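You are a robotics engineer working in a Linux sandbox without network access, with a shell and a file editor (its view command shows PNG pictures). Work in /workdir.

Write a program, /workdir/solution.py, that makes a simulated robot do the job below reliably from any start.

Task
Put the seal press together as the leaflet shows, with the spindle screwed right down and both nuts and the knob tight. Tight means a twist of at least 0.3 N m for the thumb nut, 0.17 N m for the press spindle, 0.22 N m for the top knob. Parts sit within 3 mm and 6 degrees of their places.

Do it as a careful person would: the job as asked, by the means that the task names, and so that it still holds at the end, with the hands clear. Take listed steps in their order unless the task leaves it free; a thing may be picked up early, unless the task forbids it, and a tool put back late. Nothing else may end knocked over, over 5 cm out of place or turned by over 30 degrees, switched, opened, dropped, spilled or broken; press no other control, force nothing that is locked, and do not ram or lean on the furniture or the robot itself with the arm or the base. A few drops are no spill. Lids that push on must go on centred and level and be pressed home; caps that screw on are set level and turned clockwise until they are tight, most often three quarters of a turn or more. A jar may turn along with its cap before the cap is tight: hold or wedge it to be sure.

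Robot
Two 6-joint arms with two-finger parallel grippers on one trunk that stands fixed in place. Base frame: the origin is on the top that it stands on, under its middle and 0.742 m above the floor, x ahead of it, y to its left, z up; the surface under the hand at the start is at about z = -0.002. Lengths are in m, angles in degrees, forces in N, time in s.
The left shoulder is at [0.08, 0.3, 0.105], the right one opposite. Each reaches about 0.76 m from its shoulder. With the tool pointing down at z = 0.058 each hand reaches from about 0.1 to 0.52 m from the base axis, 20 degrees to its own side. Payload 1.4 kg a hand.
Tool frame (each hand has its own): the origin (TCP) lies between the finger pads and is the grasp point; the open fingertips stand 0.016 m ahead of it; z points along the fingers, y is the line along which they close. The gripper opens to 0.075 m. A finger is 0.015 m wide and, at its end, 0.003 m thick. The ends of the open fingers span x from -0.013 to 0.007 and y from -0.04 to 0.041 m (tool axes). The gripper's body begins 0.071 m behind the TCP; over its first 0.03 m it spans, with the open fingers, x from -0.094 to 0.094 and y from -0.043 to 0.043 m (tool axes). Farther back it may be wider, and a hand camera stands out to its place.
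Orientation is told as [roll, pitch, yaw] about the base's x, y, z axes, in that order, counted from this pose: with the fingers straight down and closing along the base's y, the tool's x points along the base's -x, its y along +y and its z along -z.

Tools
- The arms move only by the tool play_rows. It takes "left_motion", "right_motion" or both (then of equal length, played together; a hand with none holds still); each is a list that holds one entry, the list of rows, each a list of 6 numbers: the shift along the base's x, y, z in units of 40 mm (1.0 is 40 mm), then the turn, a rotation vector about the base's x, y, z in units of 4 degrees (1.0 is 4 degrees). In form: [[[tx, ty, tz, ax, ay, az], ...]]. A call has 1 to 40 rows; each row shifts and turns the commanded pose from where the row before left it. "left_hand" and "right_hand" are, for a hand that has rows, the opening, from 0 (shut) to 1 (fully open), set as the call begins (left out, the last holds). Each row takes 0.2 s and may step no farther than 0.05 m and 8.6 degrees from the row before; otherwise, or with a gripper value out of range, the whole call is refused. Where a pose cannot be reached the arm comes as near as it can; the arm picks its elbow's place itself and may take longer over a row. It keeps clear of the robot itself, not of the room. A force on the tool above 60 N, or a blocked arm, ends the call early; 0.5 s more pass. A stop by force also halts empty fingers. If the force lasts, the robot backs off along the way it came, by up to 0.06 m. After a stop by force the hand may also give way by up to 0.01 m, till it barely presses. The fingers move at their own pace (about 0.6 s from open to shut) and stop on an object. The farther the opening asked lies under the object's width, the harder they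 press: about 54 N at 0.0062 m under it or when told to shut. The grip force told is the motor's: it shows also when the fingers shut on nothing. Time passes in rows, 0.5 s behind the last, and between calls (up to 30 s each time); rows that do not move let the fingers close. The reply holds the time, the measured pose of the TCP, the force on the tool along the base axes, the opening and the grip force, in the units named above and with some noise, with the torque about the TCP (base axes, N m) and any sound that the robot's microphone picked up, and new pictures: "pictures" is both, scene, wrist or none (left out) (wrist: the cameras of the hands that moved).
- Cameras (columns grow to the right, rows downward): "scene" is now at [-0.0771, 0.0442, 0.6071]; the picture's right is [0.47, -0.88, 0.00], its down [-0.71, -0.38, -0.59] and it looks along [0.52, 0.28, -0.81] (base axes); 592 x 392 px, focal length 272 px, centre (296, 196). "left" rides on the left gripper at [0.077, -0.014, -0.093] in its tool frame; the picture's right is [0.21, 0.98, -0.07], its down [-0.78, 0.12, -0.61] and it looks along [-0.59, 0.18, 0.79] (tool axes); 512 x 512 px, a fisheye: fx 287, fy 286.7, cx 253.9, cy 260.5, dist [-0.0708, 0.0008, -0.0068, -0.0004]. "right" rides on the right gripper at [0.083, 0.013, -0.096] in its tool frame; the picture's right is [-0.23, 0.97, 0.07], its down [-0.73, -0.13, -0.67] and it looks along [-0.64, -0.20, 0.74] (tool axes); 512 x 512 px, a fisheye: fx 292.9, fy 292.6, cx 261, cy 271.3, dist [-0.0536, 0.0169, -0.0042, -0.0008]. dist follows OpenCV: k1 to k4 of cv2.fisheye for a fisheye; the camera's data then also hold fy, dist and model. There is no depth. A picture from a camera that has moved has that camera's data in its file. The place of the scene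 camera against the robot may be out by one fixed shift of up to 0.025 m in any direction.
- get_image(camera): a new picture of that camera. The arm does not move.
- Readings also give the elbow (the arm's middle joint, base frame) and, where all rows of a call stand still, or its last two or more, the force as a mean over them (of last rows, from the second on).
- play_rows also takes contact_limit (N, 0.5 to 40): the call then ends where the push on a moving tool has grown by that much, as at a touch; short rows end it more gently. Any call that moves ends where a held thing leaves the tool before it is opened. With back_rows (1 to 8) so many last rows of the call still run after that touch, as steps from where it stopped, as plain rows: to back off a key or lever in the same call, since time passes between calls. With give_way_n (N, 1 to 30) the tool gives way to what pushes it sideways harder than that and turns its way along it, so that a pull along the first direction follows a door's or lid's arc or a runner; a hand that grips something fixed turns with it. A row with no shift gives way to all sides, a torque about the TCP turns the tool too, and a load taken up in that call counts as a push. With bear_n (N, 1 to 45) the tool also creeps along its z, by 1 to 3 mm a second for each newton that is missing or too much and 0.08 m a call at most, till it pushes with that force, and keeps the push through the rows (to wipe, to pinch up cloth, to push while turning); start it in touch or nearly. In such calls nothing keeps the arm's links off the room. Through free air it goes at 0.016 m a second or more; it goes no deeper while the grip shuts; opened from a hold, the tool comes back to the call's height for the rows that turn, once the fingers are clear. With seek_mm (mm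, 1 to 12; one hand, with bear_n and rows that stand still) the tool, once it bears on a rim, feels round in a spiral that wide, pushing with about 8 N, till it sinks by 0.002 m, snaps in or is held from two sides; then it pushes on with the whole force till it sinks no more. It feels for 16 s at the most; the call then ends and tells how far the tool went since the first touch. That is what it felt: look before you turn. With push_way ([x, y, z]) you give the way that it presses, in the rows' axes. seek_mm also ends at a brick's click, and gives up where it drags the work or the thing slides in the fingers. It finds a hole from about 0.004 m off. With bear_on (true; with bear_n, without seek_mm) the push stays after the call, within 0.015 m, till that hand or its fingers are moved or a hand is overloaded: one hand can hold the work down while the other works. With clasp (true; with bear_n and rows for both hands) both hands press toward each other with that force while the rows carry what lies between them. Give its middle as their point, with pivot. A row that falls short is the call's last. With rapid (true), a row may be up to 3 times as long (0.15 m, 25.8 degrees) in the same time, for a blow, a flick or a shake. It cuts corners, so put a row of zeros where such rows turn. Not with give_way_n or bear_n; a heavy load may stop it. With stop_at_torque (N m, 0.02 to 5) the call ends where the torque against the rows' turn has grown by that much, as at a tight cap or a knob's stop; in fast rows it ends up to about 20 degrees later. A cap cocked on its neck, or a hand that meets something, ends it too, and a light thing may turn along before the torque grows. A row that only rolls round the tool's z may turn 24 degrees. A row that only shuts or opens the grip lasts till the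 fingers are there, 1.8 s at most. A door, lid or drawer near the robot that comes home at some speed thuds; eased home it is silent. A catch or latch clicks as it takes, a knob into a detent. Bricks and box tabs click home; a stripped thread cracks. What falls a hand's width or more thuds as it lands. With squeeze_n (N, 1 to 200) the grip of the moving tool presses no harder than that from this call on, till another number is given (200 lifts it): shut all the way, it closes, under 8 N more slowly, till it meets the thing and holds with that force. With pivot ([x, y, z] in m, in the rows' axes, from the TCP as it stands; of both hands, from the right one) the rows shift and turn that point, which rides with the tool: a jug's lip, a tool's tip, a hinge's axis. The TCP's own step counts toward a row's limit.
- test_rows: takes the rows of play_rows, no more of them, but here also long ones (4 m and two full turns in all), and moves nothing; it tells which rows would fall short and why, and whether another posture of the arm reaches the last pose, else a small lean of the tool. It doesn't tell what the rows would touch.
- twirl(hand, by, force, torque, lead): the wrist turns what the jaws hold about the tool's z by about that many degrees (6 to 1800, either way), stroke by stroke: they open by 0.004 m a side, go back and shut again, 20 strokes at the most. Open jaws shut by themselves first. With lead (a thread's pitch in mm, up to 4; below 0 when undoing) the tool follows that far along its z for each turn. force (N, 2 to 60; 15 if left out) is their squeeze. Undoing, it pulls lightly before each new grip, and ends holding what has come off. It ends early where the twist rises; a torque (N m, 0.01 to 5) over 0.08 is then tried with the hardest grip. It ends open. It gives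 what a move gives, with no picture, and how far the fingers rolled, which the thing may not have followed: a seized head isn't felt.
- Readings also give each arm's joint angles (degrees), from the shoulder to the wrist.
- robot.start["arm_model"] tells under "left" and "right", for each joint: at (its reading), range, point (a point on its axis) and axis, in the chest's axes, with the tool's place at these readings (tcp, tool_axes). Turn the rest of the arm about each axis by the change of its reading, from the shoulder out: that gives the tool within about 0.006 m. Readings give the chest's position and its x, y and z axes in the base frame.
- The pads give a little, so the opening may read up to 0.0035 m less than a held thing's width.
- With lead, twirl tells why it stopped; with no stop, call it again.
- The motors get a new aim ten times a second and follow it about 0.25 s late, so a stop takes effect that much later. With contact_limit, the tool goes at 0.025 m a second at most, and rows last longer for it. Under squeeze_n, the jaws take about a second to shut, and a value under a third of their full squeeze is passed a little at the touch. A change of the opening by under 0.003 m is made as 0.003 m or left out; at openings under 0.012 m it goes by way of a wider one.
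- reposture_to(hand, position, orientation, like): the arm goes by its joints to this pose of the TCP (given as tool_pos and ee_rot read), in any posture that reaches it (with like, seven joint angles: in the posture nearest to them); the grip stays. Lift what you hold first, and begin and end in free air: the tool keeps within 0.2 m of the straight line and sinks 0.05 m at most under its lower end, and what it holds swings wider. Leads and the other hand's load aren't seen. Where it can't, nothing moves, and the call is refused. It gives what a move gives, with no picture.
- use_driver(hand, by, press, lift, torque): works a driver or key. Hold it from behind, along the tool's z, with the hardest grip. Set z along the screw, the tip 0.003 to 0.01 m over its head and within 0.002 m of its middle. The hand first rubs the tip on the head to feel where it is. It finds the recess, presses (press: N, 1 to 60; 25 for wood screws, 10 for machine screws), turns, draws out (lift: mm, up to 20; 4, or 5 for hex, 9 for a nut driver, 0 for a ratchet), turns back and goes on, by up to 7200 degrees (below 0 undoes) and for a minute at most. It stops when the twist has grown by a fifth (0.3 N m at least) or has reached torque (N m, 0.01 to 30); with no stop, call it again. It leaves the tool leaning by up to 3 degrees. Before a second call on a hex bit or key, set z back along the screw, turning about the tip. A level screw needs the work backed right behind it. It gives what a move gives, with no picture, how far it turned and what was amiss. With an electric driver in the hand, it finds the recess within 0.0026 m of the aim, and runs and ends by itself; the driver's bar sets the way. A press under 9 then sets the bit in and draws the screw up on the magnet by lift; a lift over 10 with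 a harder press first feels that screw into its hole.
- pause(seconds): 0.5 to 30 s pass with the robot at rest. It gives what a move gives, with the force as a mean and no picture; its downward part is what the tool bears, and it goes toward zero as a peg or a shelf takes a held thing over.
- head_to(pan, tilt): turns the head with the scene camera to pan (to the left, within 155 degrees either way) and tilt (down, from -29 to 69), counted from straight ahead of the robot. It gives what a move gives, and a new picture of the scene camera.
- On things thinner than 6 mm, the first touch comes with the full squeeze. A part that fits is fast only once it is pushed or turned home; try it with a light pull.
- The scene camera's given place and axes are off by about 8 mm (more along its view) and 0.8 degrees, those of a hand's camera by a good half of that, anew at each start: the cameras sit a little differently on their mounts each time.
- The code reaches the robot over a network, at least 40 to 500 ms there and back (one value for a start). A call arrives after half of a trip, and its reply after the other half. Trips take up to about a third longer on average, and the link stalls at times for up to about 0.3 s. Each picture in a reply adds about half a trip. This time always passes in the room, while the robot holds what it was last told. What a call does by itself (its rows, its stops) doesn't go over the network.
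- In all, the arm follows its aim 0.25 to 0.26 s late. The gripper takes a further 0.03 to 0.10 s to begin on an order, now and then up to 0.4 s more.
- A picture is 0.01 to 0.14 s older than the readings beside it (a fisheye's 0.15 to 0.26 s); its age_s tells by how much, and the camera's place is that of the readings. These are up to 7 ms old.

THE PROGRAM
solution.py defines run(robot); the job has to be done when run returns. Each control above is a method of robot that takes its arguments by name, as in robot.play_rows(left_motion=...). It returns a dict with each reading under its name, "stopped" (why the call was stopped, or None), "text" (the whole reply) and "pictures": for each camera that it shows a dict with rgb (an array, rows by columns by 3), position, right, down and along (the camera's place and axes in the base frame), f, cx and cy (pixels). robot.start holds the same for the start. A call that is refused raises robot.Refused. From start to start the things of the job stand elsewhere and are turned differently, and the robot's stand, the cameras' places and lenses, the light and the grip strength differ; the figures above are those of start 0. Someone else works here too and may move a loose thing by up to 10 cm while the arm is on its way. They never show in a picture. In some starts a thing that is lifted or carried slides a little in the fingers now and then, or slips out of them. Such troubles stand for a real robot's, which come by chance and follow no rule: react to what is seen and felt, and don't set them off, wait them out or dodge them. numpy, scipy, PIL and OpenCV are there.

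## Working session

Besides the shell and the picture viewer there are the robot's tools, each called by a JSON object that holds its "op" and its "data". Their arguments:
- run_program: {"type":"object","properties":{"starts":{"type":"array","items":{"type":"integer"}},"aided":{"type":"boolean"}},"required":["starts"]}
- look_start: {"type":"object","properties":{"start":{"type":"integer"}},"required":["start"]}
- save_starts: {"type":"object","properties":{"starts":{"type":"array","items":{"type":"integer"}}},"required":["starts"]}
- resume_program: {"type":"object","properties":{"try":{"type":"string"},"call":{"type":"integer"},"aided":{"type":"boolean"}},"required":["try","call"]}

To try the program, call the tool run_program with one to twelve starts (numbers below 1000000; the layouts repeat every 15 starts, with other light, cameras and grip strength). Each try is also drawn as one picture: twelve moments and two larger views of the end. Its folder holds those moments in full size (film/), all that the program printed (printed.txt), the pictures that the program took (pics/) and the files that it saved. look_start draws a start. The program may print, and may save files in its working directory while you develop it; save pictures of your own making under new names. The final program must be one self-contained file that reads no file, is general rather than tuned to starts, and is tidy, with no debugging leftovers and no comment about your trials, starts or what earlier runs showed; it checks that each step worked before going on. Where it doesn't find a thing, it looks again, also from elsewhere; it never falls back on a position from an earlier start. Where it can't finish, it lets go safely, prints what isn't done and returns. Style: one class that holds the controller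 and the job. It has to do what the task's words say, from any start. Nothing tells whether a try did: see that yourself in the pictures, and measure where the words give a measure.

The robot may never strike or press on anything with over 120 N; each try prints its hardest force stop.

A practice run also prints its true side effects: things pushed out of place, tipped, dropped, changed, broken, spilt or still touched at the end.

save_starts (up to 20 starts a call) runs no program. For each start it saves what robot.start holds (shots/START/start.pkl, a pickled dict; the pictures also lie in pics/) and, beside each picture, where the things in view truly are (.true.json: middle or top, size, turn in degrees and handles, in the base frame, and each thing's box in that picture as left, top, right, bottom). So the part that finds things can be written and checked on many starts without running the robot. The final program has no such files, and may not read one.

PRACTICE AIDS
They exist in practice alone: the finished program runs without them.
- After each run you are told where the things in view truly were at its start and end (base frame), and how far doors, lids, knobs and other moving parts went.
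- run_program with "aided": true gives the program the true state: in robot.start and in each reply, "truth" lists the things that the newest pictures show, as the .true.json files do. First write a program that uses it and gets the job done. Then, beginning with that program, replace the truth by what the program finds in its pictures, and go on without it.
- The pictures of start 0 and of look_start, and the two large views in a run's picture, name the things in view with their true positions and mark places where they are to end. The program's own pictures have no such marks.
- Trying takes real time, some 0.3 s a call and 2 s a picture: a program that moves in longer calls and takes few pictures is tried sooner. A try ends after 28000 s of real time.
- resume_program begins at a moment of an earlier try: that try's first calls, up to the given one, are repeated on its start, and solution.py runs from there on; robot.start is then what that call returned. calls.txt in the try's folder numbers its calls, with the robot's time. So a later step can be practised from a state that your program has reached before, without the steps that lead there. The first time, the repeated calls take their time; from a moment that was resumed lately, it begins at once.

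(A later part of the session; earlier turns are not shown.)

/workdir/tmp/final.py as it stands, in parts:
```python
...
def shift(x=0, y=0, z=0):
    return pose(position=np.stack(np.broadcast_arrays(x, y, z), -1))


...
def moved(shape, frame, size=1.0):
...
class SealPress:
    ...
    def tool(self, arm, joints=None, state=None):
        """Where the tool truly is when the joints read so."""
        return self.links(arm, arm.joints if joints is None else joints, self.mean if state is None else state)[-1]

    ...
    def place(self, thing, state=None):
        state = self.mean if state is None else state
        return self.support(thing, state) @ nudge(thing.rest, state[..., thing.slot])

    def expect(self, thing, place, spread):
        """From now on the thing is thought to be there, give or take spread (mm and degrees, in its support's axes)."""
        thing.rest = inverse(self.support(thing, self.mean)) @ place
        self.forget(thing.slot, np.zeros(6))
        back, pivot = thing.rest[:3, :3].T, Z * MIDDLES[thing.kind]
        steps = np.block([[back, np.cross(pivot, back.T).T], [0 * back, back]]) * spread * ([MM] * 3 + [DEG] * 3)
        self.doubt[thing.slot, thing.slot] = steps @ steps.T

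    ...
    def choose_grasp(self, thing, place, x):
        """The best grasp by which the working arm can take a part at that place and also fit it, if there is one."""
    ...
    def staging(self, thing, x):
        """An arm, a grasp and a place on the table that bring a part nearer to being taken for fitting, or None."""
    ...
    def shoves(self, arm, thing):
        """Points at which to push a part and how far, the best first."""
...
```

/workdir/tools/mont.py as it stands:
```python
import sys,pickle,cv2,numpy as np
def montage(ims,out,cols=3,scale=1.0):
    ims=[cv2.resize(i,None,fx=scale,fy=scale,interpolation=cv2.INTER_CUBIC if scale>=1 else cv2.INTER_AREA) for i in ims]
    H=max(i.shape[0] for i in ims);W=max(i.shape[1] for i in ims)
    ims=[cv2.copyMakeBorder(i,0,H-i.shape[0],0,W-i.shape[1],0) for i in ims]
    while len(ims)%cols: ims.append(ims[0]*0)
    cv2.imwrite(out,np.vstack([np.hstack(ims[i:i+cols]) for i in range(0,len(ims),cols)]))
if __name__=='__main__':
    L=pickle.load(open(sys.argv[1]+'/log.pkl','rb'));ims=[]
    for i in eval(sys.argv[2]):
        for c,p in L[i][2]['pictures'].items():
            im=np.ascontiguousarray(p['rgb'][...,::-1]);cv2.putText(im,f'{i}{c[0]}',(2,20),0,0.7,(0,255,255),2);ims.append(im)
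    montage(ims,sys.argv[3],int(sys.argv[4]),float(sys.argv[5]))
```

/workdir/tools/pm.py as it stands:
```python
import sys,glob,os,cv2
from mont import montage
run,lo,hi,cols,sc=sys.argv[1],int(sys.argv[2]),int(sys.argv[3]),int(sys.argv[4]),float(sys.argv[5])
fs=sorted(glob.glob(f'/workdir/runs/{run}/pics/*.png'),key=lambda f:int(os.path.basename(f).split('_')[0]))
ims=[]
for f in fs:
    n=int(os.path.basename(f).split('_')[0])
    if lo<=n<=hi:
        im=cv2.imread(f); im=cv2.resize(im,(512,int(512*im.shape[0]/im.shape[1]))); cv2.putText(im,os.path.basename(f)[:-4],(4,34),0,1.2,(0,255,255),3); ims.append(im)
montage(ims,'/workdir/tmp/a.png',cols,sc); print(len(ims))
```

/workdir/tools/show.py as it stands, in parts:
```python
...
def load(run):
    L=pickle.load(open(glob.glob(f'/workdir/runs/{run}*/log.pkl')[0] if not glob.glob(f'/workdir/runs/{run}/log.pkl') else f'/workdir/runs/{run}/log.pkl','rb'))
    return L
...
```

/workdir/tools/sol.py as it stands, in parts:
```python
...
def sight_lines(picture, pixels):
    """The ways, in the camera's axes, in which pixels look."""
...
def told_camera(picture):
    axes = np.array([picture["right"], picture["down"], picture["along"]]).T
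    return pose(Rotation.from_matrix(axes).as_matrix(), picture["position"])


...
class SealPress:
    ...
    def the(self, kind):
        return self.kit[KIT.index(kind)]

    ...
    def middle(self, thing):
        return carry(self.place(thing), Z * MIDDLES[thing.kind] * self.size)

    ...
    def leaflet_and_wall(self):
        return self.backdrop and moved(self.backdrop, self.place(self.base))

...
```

View /workdir/tmp/a.png

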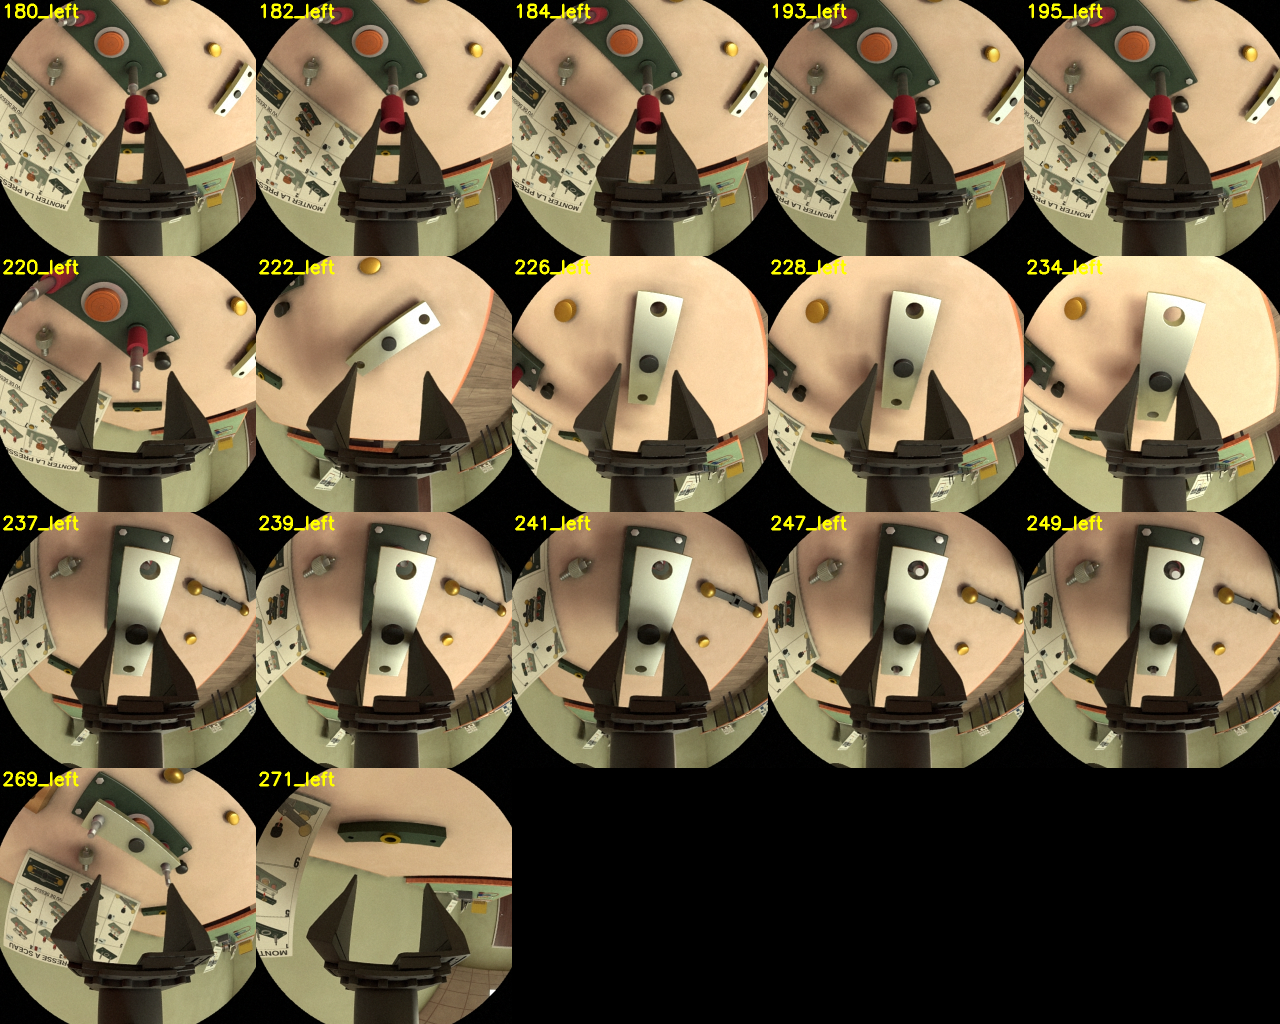

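```bash
cd /workdir/tools && python3 pm.py 064_start204 270 460 3 0.8; cat ../runs/064_start204/pics/322_left.json | head -30 | tr -d '\n ' ; echo; for n in 271 322 324 424 426 430; do python3 -c "
import json;d=json.load(open('/workdir/runs/064_start204/pics/${n}_left.json'));print($n,d['position'],d['along'])"; done; awk 'NR>=250 && NR<=415' ../runs/064_start204/calls.txt | cut -c1-30 | awk '{printf "%s:%s ",$1,$2}'
```

```text
9
{"position":[0.4969,0.2823,0.1008],"right":[-0.1203,0.9845,-0.1282],"down":[0.0357,0.1333,0.9905],"along":[0.9921,0.1145,-0.0512],"f":264.5,"cx":264.9,"cy":258.0,"fy":264.3,"dist":[-0.0236,-0.0046,-0.0017,-0.0018],"model":"fisheye","age_s":0.181}
271 [0.4998, 0.2886, 0.1014] [0.9912, 0.1248, -0.0441]
322 [0.4969, 0.2823, 0.1008] [0.9921, 0.1145, -0.0512]
324 [0.5296, 0.2002, 0.1307] [0.783, 0.5441, -0.3013]
424 [0.4146, 0.2238, 0.1163] [0.9314, 0.3421, -0.1242]
426 [0.4155, 0.2587, 0.1997] [0.955, 0.0476, -0.2928]
430 [0.4466, 0.3021, 0.1526] [0.8079, -0.5649, -0.1679]
250:415.9 251:417.2 252:418.4 253:419.7 254:420.9 255:422.2 256:423.5 257:424.7 258:426.0 259:427.3 260:428.5 261:429.8 262:431.1 263:432.3 264:433.6 265:434.9 266:436.1 267:437.4 268:438.7 269:440.1 270:441.4 271:442.5 272:443.8 273:445.1 274:446.4 275:447.6 276:448.8 277:450.1 278:451.3 279:452.6 280:454.5 281:456.0 282:457.1 283:462.8 284:463.9 285:470.1 286:471.4 287:472.6 288:473.9 289:475.1 290:476.3 291:477.6 292:479.1 293:480.4 294:481.7 295:482.9 296:484.2 297:485.5 298:486.8 299:488.1 300:489.4 301:490.7 302:491.9 303:493.2 304:494.4 305:495.7 306:496.9 307:498.1 308:499.4 309:500.7 310:501.9 311:503.1 312:504.5 313:505.8 314:507.0 315:508.2 316:509.5 317:510.8 318:512.0 319:513.2 320:514.5 321:515.8 322:517.0 323:518.2 324:519.5 325:520.8 326:522.0 327:523.3 328:524.5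 329:525.8 330:527.1 331:528.3 332:529.7 333:531.0 334:532.2 335:533.5 336:534.7 337:536.2 338:537.5 339:538.7 340:540.0 341:541.9 342:544.0 343:545.4 344:546.6 345:547.8 346:549.1 347:550.5 348:551.7 349:553.0 350:554.2 351:555.5 352:556.8 353:558.1 354:559.3 355:560.6 356:562.0 357:563.3 358:564.5 359:565.8 360:567.0 361:568.3 362:569.5 363:570.8 364:572.1 365:573.3 366:574.5 367:575.8 368:577.0 369:578.3 370:579.5 371:580.7 372:582.0 373:583.2 374:584.4 375:585.8 376:587.0 377:588.2 378:589.3 379:590.3 380:594.0 381:595.0 382:598.8 383:600.2 384:604.6 385:605.8 386:609.4 387:610.8 388:612.1 389:613.3 390:614.6 391:616.1 392:617.3 393:618.6 394:620.0 395:621.3 396:622.5 397:623.6 398:626.3 399:627.3 400:631.0 401:632.3 402:633.6 403:634.8 404:636.1 405:637.4 406:638.7 407:639.9 408:641.3 409:642.5 410:643.8 411:644.9 412:645.9 413:646.9 414:650.9 415:652.2 
```

View /workdir/tmp/a.png

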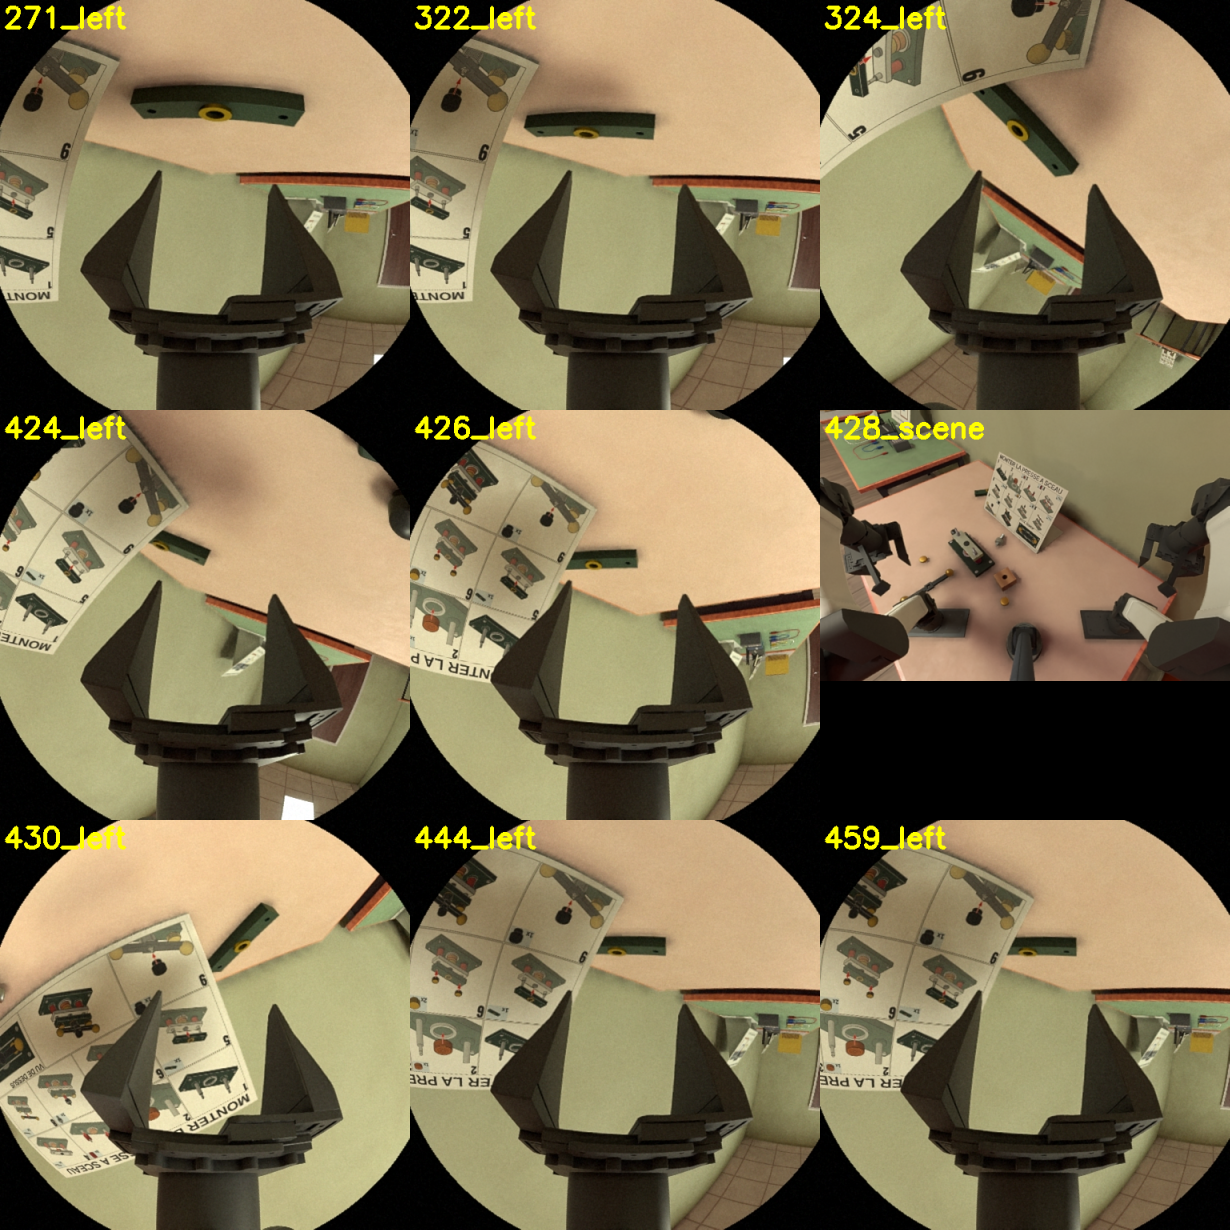

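```bash
cd /workdir/tools && cat > far.py <<'EOF'
import sys,time
import sol
sys.modules['solution']=sol
from replay import *
def pic(n):
    d=json.load(open(f'/workdir/runs/064_start204/pics/{n}_left.json'))
    d['rgb']=cv2.imread(f'/workdir/runs/064_start204/pics/{n}_left.png')[...,::-1]
    return d
if __name__=='__main__':
  for n,px in ((271,(213,114)),(322,(585-410,133)),(324,(1017-820,130)),(426,(594-410,565-410))):
    d=pic(n);eye=told_camera(d);w=sight_lines(d,np.array([px])/0.8)@eye[:3,:3].T
    print(n,eye[:3,3]-w[0]*(eye[2,3]-0.012)/w[0,2])
def loadj(cls=SealPress):
    f=sorted(glob.glob(f'/workdir/runs/065_start204/mark_*bridge.pkl'))[0]
    j=cls.__new__(cls); j.__dict__.update(pickle.load(open(f,'rb'))[1])
    return j
if __name__=='__main__':
    j=loadj()
    for p in j.leaflet_and_wall():print((p.corners*1000).round())
    print(j.middle(j.the('bridge')))
EOF
OMP_NUM_THREADS=1 python3 far.py; cat ../src/20_shapes.py | head -50
```

```text
271 [0.67 0.3  0.01]
322 [0.73 0.26 0.01]
324 [0.73 0.26 0.01]
426 [0.74 0.22 0.01]
[[ 620.  223.   -5.]
 [ 620.  223.    1.]
 [ 716.  120.  243.]
 [ 743.   91.   -5.]
 [ 334.  -46.   -5.]
 [ 334.  -46.    1.]
 [ 431. -149.  243.]
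 [ 458. -178.   -5.]]
[[ 2052.  1326.  -105.]
 [ 2052.  1326.  1495.]
 [ 3422.  -131.  -105.]
 [ 3422.  -131.  1495.]
 [ -863. -1413.  -105.]
 [ -863. -1413.  1495.]
 [  507. -2871.  -105.]
 [  507. -2871.  1495.]]
[0.67 0.3  0.01]


# ---------------------------------------------------------------- shapes (in mm, for a kit of size 1)

def solid(paint, corners, spacing=2.2):
    """A convex solid with its faces' planes and with points strung along its edges."""
    corners = np.asarray(corners, float) * MM
    hull = ConvexHull(corners, qhull_options="Qt C-1e-9")
    planes, face = np.unique(hull.equations.round(7), axis=0, return_inverse=True)
    face = face.ravel()
    marks = []
    for (index, triangle), side in product(enumerate(hull.simplices), range(3)):
        faces = face[index], face[hull.neighbors[index, side]]
        if faces[0] < faces[1]:
            start, end = corners[np.delete(triangle, side)]
            count = int(norm(end - start) / (spacing * MM)) + 1
            run = (end - start) / count
            marks += [[*(start + run * (step + 0.5)), *run, *faces] for step in range(count)]
    marks = np.array(marks)
    middle = corners.mean(0)
    return Record(paint=paint, corners=corners, middle=middle, radius=norm(corners - middle).max(), planes=planes,
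                  points=marks[:, :3], runs=marks[:, 3:6], faces=marks[:, 6:].astype(int))


def lathe(paint, profile, x=0, y=0, sides=24):
    angles = np.arange(sides) * 2 * np.pi / sides
    gain = 3 / (2 + np.cos(np.pi / sides))
    return solid(paint, [[x + gain * r * np.cos(a), y + gain * r * np.sin(a), z] for r, z in profile for a in angles])


def disc(paint, radius, z, x=0, y=0, sides=24):
    return lathe(paint, [(radius, z - 0.05), (radius, z + 0.05)], x, y, sides)


def box(paint, length, width, low, high, x=0, y=0, spacing=2.2):
    return solid(paint, list(product((x - length / 2, x + length / 2), (y - width / 2, y + width / 2), (low, high))),
                 spacing)


def moved(shape, frame, size=1.0):
    grown = frame @ np.diag([size, size, size, 1])
    result = []
    for part in shape:
        normals = part.planes[:, :3] @ frame[:3, :3].T
        result.append(Record(paint=part.paint, corners=carry(grown, part.corners), middle=carry(grown, part.middle),
                             planes=np.c_[normals, size * part.planes[:, 3] - normals @ frame[:3, 3]],
                             radius=size * part.radius, points=carry(grown, part.points),
                             runs=part.runs @ grown[:3, :3].T, faces=part.faces))
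    return result
```

```bash
cd /workdir/tools && ls -t | head -70 | tr '\n' ' '; echo; cat neck.py; ls mc*; cat mc.py; tail -25 ../tmp/mc0.txt | cut -c1-200
```

```text
far.py sol.py opt.py ncw2.py ncw.py lodge2.py lodge.py dev.py neck.py ee2.py ee1.py cmpg.py lf3.py lf2.py lf1.py pm.py dd6.py ft.py dd5.py dd4.py dd3.py dd2.py dd1.py tv2.py tv1.py sd6.py sd5.py sd4.py sd3.py sd2.py sd1.py sl3.py t5.py t4.py replay.py sl2.py r.sh mcg.py opt_base.py mc.py hx.py hw.py hs.py jt.py ty.py tx.py tw.py sl.sh cl.py sp.py ex.py fm.py ln2.py ln.py sc.py sb.py sa.py st.py gates.py vl.sh rp.py t3.py t2.py seatmc.py t1.py opt_exp.py d3.py e1.py arr.py dr.py 
# which places near the robot can be looked at and served
from sol import *
import sys
f=sys.argv[1]; kind=sys.argv[2]; face=int(sys.argv[3]); 
class J(SealPress):
    def travel(s,arm,goal,opening=None): s.goal=goal
    def look(s,arm): return s.goal
def fresh():
    j=J.__new__(J);j.__dict__.update(pickle.load(open(f,'rb'))[1]);j.done=set(j.done);j.snags=[]
    for a in j.arms:a.lessons=5
    return j
j=fresh()
t=[t for t in j.kit if t.kind==kind and not t.fitted][0]
x=[x for k,x in STEPS if k==kind][-1]
rng=np.random.default_rng(0)
print('worker',j.worker.hand)
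ys=np.arange(0.48,-0.481,-0.04)
print('      '+''.join(f'{y*100:4.0f}' for y in ys))
for px in np.arange(0.12,-0.09,-0.04):
    row=''
    for py in ys:
        place=j.resting(kind,face,np.array([[px,py,0]]),rng.uniform(0,6.28))[0]
        if room_between(carry(place[None],j.rim(t)),0,j.furniture+j.solids(o for o in j.things if o is not t))[0]<0.003: row+='   #';continue
        j.expect(t,place,np.zeros(6));t.trail=[]
        arm=j.arm_for(j.middle(t));ok=0
        for roll in (0,50,-50):
            try:
                g=j.view(arm,j.middle(t),0.09,roll*DEG);eye=j.tool(arm,g)@arm.lens
                clear=room_between(np.linspace(eye[:3,3],j.middle(t),20)[None],0.004,j.furniture)[0]>0
                d=carry(inverse(eye),j.middle(t))
                ok+=bool(clear and unit(d)[2]>0.6 and norm(d)<0.33)
            except RuntimeError:pass
        if j.choose_grasp(t,place,x) is not None:c='g'
        elif (m:=j.staging(t,x)):c='s' if m[0] is j.worker else 'S'
        else:c='-'
        row+=f' {arm.hand[0]}{ok}{c}'
    print(f'{px:5.2f} '+row,flush=True)
mc.py
mc.sh
mcd.py
mce.py
mcf.py
mcg.py
# Monte-Carlo test of the fetch planner with ideal actions:  mc.py seed count [kinds]
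from sol import *
import copy
class Done(Exception):pass
class Ideal(SealPress):
    def locate(s,t):pass
    def train(s,a):pass
    def sight_all(s,*a):pass
    def view(s,*a,**k):pass
    def take(s,arm,t,g):s.acts.append(f"take {arm.hand[0]} {np.arccos(-(s.place(t)@g)[2,2].clip(-1,1))/DEG:.0f}/{np.arccos(-g[2,2].clip(-1,1))/DEG:.0f}");s.t=t
    def put_down(s,arm,goal):s.expect(s.t,goal,np.ones(6));s.acts.append(f"put {(s.middle(s.t)[:2]/MM).round()}")
    def travel(s,*a):pass
    def move_by(s,*a):pass
    def close_in(s,arm,T,*a):s.sl.append(T)
    def turn_over(s,t,legs):
        s.acts.append(f"turn {len(legs[0])}");s.expect(t,s.resting(t.kind,0,s.middle(t)[None],heading(s.place(t)[:,0]))[0],np.ones(6))
    def grip(s,*a):pass
    def drag(s,t):
        s.sl=[]
        if super().drag(t):s.acts.append(f'drag {(s.middle(t)[:2]/MM).round()}');return True
    def shoves(s,arm,t):
        for o in super().shoves(arm,t):s.o=o;yield o
    def shove(s,t):
        s.sl=[]
        if not super().shove(t):return False
        point,push=s.o;p=s.place(t)
        end=0 if t.kind in ROUND or abs(unit(push)@p[:3,0])>.5 else round((point-s.middle(t))@p[:3,0]/.045)
        st=norm(push)/(1+abs(end));s.expect(t,shift(*st*unit(push))@p@turn(Z,st*end*(unit(push)@p[:3,1])/.045),np.ones(6))
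        s.acts.append(f"shove {(push[:2]/MM).round()} e{end} tilt {np.arccos(-s.sl[0][2,2])/DEG:.0f} {'fork' if abs(s.sl[0][:3,1]@unit(push))<.4 else 'flat'}");return True
    def uncover(s,t):
        f=s.the('fly arm')
        if f.fitted and norm(s.spot(t)[:2,3])<.16:f.fitted=False;f.rest=None;s.acts.append('UNCOVER');return True
def state(f):
    j=Ideal.__new__(Ideal);j.__dict__.update(pickle.load(open(f,'rb'))[1]);j.acts=[];j.snags=[j.tool(j.worker,j.worker.parking)];[(t.__dict__.setdefault('fallen',False),t.__dict__.setdefault('trail',[]),t.__dict__.setdefault('upended',False)) for t in j.kit];return j
def go(j,t,x,label):
    t0=time.process_time()
    m=j.middle(t);head=f"{label} {t.kind} face {np.arccos(j.place(t)[2,2].clip(-1,1))/DEG:.0f} at {(m[:2]/MM).round()} b {(carry(inverse(j.place(j.base)),m)[:2]/MM).round()} r {min(norm((m-a.foot)[:2]) for a in j.arms):.2f}"
    try:j.make_ready(t,x);r='ok'
    except RuntimeError as e:r='FAIL '+str(e)
    print(r,head,'|',', '.join(j.acts),f'{time.process_time()-t0:.0f}s',flush=True)
def case(seed,kinds):
    R=np.random.default_rng(seed)
    kind=R.choice(kinds);f=R.choice(sorted(glob.glob(f'../runs/01[89]_start*/mark_*_{kind.replace(" ","")}.pkl')));j=state(f)
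    kind,x=STEPS[len(j.done)];t=[t for t in j.kit if t.kind==kind and not t.fitted][0]
    face=90 if kind=='spindle' else R.choice(FACES[kind][1:] if os.environ.get('ODD') else [0,0,*FACES[kind]])
    while True:
        near=R.random()<.5
        p=carry(j.place(j.base),[R.uniform(-1,1)*(.16 if near else .45),R.uniform(-1,1)*(.09 if near else .21),0])
        P=j.resting(kind,face,p[None],R.uniform(0,7))[0]
        if os.environ.get('MOVED'):
            if t.rest is None:return case(seed+100000,kinds)
            p=j.middle(t)+(turn(Z,R.uniform(0,7))[:3,0])*R.choice([0,.06,.08,.1,.1]);P=j.resting(kind,FACES[kind][0],p[None],heading(j.place(t)[:,0])+R.uniform(-.5,.5))[0]
        rim=np.vstack([q.points[::4] for q in SHAPES[kind]])*j.size
        if j.within(p[None],.76 if os.environ.get('MOVED') else .69)[0] and p[0]>.06 and (np.abs(carry(inverse(j.place(j.base)),p)[:2])>[.12,.05]).any() and room_between(carry(P,rim)[None],0,j.obstacles(j.worker,t)[:-1])[0]>.001:break
    j.expect(t,P,np.ones(6));return j,t,x,f"#{seed} {f.split('/')[2][-2:]}"
if __name__=='__main__':
    if sys.argv[1].endswith('pkl'):
        for f in sys.argv[1:]:
            j=state(f);kind,x=STEPS[len(j.done)]
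            for t in j.kit:
                if t.kind==kind and not t.fitted:j.acts=[];go(j,t,x,f[-30:])
    else:
        for seed in range(int(sys.argv[1]),int(sys.argv[1])+int(sys.argv[2])):go(*case(seed,sys.argv[3].split(',') if len(sys.argv)>3 and sys.argv[3] else list(PARTS)))
ok #0 41 fly arm face 0 at [176. -13.] b [207.  18.] r 0.31 |  0s
ok #1 42 bridge face 90 at [294. -78.] b [144. -34.] r 0.32 | take r 0/90, put [185.  15.], turn 1 1s
ok #2 36 fly arm face 0 at [ 218. -172.] b [-367.   42.] r 0.20 |  0s
ok #3 31 fly arm face 0 at [152. 186.] b [411. -91.] r 0.15 |  0s
ok #4 48 spindle face 90 at [443. 346.] b [ 429. -176.] r 0.39 | take l 0/90, put [159.  27.] 0s
ok #5 46 spindle face 90 at [362.  13.] b [ 137. -112.] r 0.42 |  0s
ok #6 33 bridge face 0 at [476. 174.] b [ 257. -190.] r 0.43 | take l 0/0, put [161.  26.] 0s
ok #7 41 knob face 68 at [ 586. -231.] b [-247.  -84.] r 0.53 | take r 22/90, put [ 394. -358.] 0s
ok #8 39 spindle face 90 at [702. 321.] b [ 330. -188.] r 0.64 | take l 45/135, put [383. 408.] 0s
ok #9 47 bridge face 180 at [193.  86.] b [250.  91.] r 0.25 | take r 0/180, put [184.  11.], turn 2 1s
ok #10 50 fly arm face 0 at [ 506. -384.] b [-316.    5.] r 0.45 |  0s
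ok #11 33 sleeve face 90 at [ 498. -507.] b [-424. -148.] r 0.48 | take r 8/98, put [ 236. -349.] 1s
ok #12 36 nut face 180 at [  94. -150.] b [-346.  166.] r 0.15 | take l 38/142, put [214.  -5.], take l 45/45, put [239.  20.] 1s
ok #13 47 knob face 90 at [ 461. -380.] b [-215. -178.] r 0.41 | take r 23/112, put [ 409. -315.] 0s
ok #14 45 sleeve face 0 at [562. 434.] b [324.  59.] r 0.52 |  0s
ok #15 44 knob face 68 at [194.  65.] b [-146.   13.] r 0.27 | take l 16/52, put [387. 327.] 0s
ok #16 35 nut face 180 at [268. 237.] b [ 319. -191.] r 0.22 | take l 38/142, put [141.  18.], take r 45/45, put [91. 68.] 1s
ok #17 47 spindle face 90 at [480. 134.] b [ 299. -195.] r 0.45 |  0s
ok #18 40 knob face 0 at [162. 174.] b [-134.   85.] r 0.16 |  0s
ok #19 41 nut face 0 at [183. 257.] b [ 376. -190.] r 0.13 |  0s
ok #20 38 knob face 0 at [184. -35.] b [156.  35.] r 0.29 |  0s
ok #21 44 plate face 0 at [166. 130.] b [-124.   82.] r 0.20 |  0s
ok #22 39 fly arm face 80 at [683. 303.] b [ 303. -188.] r 0.62 | shove [-41.  44.] e1 tilt 45 fork, drag [567. 354.], take l 38/90, put [358. 433.], turn 1 3s
ok #23 42 die face 0 at [ 450. -198.] b [-48. -79.] r 0.40 |  0s
ok #24 38 bridge face 90 at [ 511. -455.] b [-372.  102.] r 0.48 | turn 1 0s
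```

```bash
cd /workdir/tools && cat > far2.py <<'EOF'
from far import *
j=loadj();wall=j.leaflet_and_wall()[1]
for n,px in ((271,(90,141)),(271,(205,173)),(324,(945-820,110)),(324,(975-820,170)),(426,(575-410,583-410)),(426,(635-410,612-410)),(430,(230,972-820)),(430,(320,941-820))):
    d=pic(n);eye=told_camera(d);w=sight_lines(d,np.array([px])/0.8)@eye[:3,:3].T
    p=eye[:3,3]-w[0]*(eye[2,3]+0.005)/w[0,2]
    print(n,p*1000,(wall.planes[:,:3]@p+wall.planes[:,3]).max()*1000)
print('bridge',(wall.planes[:,:3]@[.735,.255,0]+wall.planes[:,3]).max()*1000,(wall.planes[:,:3]@[.75,.21,0]+wall.planes[:,3]).max()*1000)
t=j.the('bridge');P=j.place(t);full=list(j.backdrop)
class Go(Exception):pass
def travel(arm,goal,opening=None):raise Go(arm.hand,(j.tool(arm,goal)[:3,3]*1000).round())
j.travel=travel
for name,back in (('full',full),('wall+40',[full[0]]+moved([full[1]],shift(y=np.sign(full[1].middle[1])*0.04))),('nowall',[full[0]]+moved([full[1]],shift(y=np.sign(full[1].middle[1])*0.4)))):
  j.backdrop=back
  for xy in ((0.738,0.256),(0.753,0.21)):
    j.expect(t,shift(*(np.array(xy)-P[:2,3]))@P,np.zeros(6));t.trail=[P[:3,3],j.middle(t)]
    out=[name,xy,j.choose_grasp(t,j.place(t),0) is not None,j.staging(t,0) is not None]
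    for f in (j.drag,j.shove):
        try:out.append(f(t))
        except Go as e:out.append(e.args)
    print(*out)
    if name=='full':print([((p*1000).round()[:2].tolist(),(q*1000).round()[:2].tolist()) for p,q in j.shoves(j.arms[0],t)])
EOF
OMP_NUM_THREADS=1 python3 far2.py
```

```text
271 [848.22  95.64  -5.  ] -72.28566659277585
271 [1035.63  329.13   -5.  ] -30.484925578969147
324 [911.34 183.48  -5.  ] -51.50166436797854
324 [1026.04  343.26   -5.  ] -13.626197718926814
426 [863.16 164.67  -5.  ] -32.212909020811864
426 [1025.57  328.94   -5.  ] -23.736731928650613
430 [833.48 134.21  -5.  ] -34.08608124490248
430 [1020.06  335.43   -5.  ] -15.233253039346472
bridge 121.3762585260889 78.31238781401278
full (0.738, 0.256) False False False ('left', array([709., 367.,  59.]))
[([748.0, 304.0], [-59.0, -11.0]), ([728.0, 208.0], [59.0, 11.0]), ([756.0, 259.0], [-59.0, -11.0]), ([748.0, 304.0], [-39.0, -7.0]), ([764.0, 215.0], [-59.0, -11.0]), ([756.0, 259.0], [-39.0, -7.0]), ([728.0, 208.0], [39.0, 7.0]), ([752.0, 178.0], [-7.0, 39.0]), ([724.0, 334.0], [7.0, -39.0]), ([752.0, 178.0], [-11.0, 59.0]), ([712.0, 297.0], [59.0, 11.0]), ([764.0, 215.0], [-39.0, -7.0]), ([720.0, 253.0], [39.0, 7.0]), ([712.0, 297.0], [39.0, 7.0]), ([720.0, 253.0], [59.0, 11.0])]
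full (0.753, 0.21) False False False False
[([763.0, 258.0], [-59.0, -11.0]), ([763.0, 258.0], [-39.0, -7.0]), ([767.0, 132.0], [-7.0, 39.0]), ([767.0, 132.0], [-11.0, 59.0]), ([727.0, 251.0], [59.0, 11.0]), ([727.0, 251.0], [39.0, 7.0])]
wall+40 (0.738, 0.256) False False False ('left', array([709., 367.,  59.]))
wall+40 (0.753, 0.21) False False False False
nowall (0.738, 0.256) False False False ('left', array([709., 367.,  59.]))
nowall (0.753, 0.21) False False False False
```

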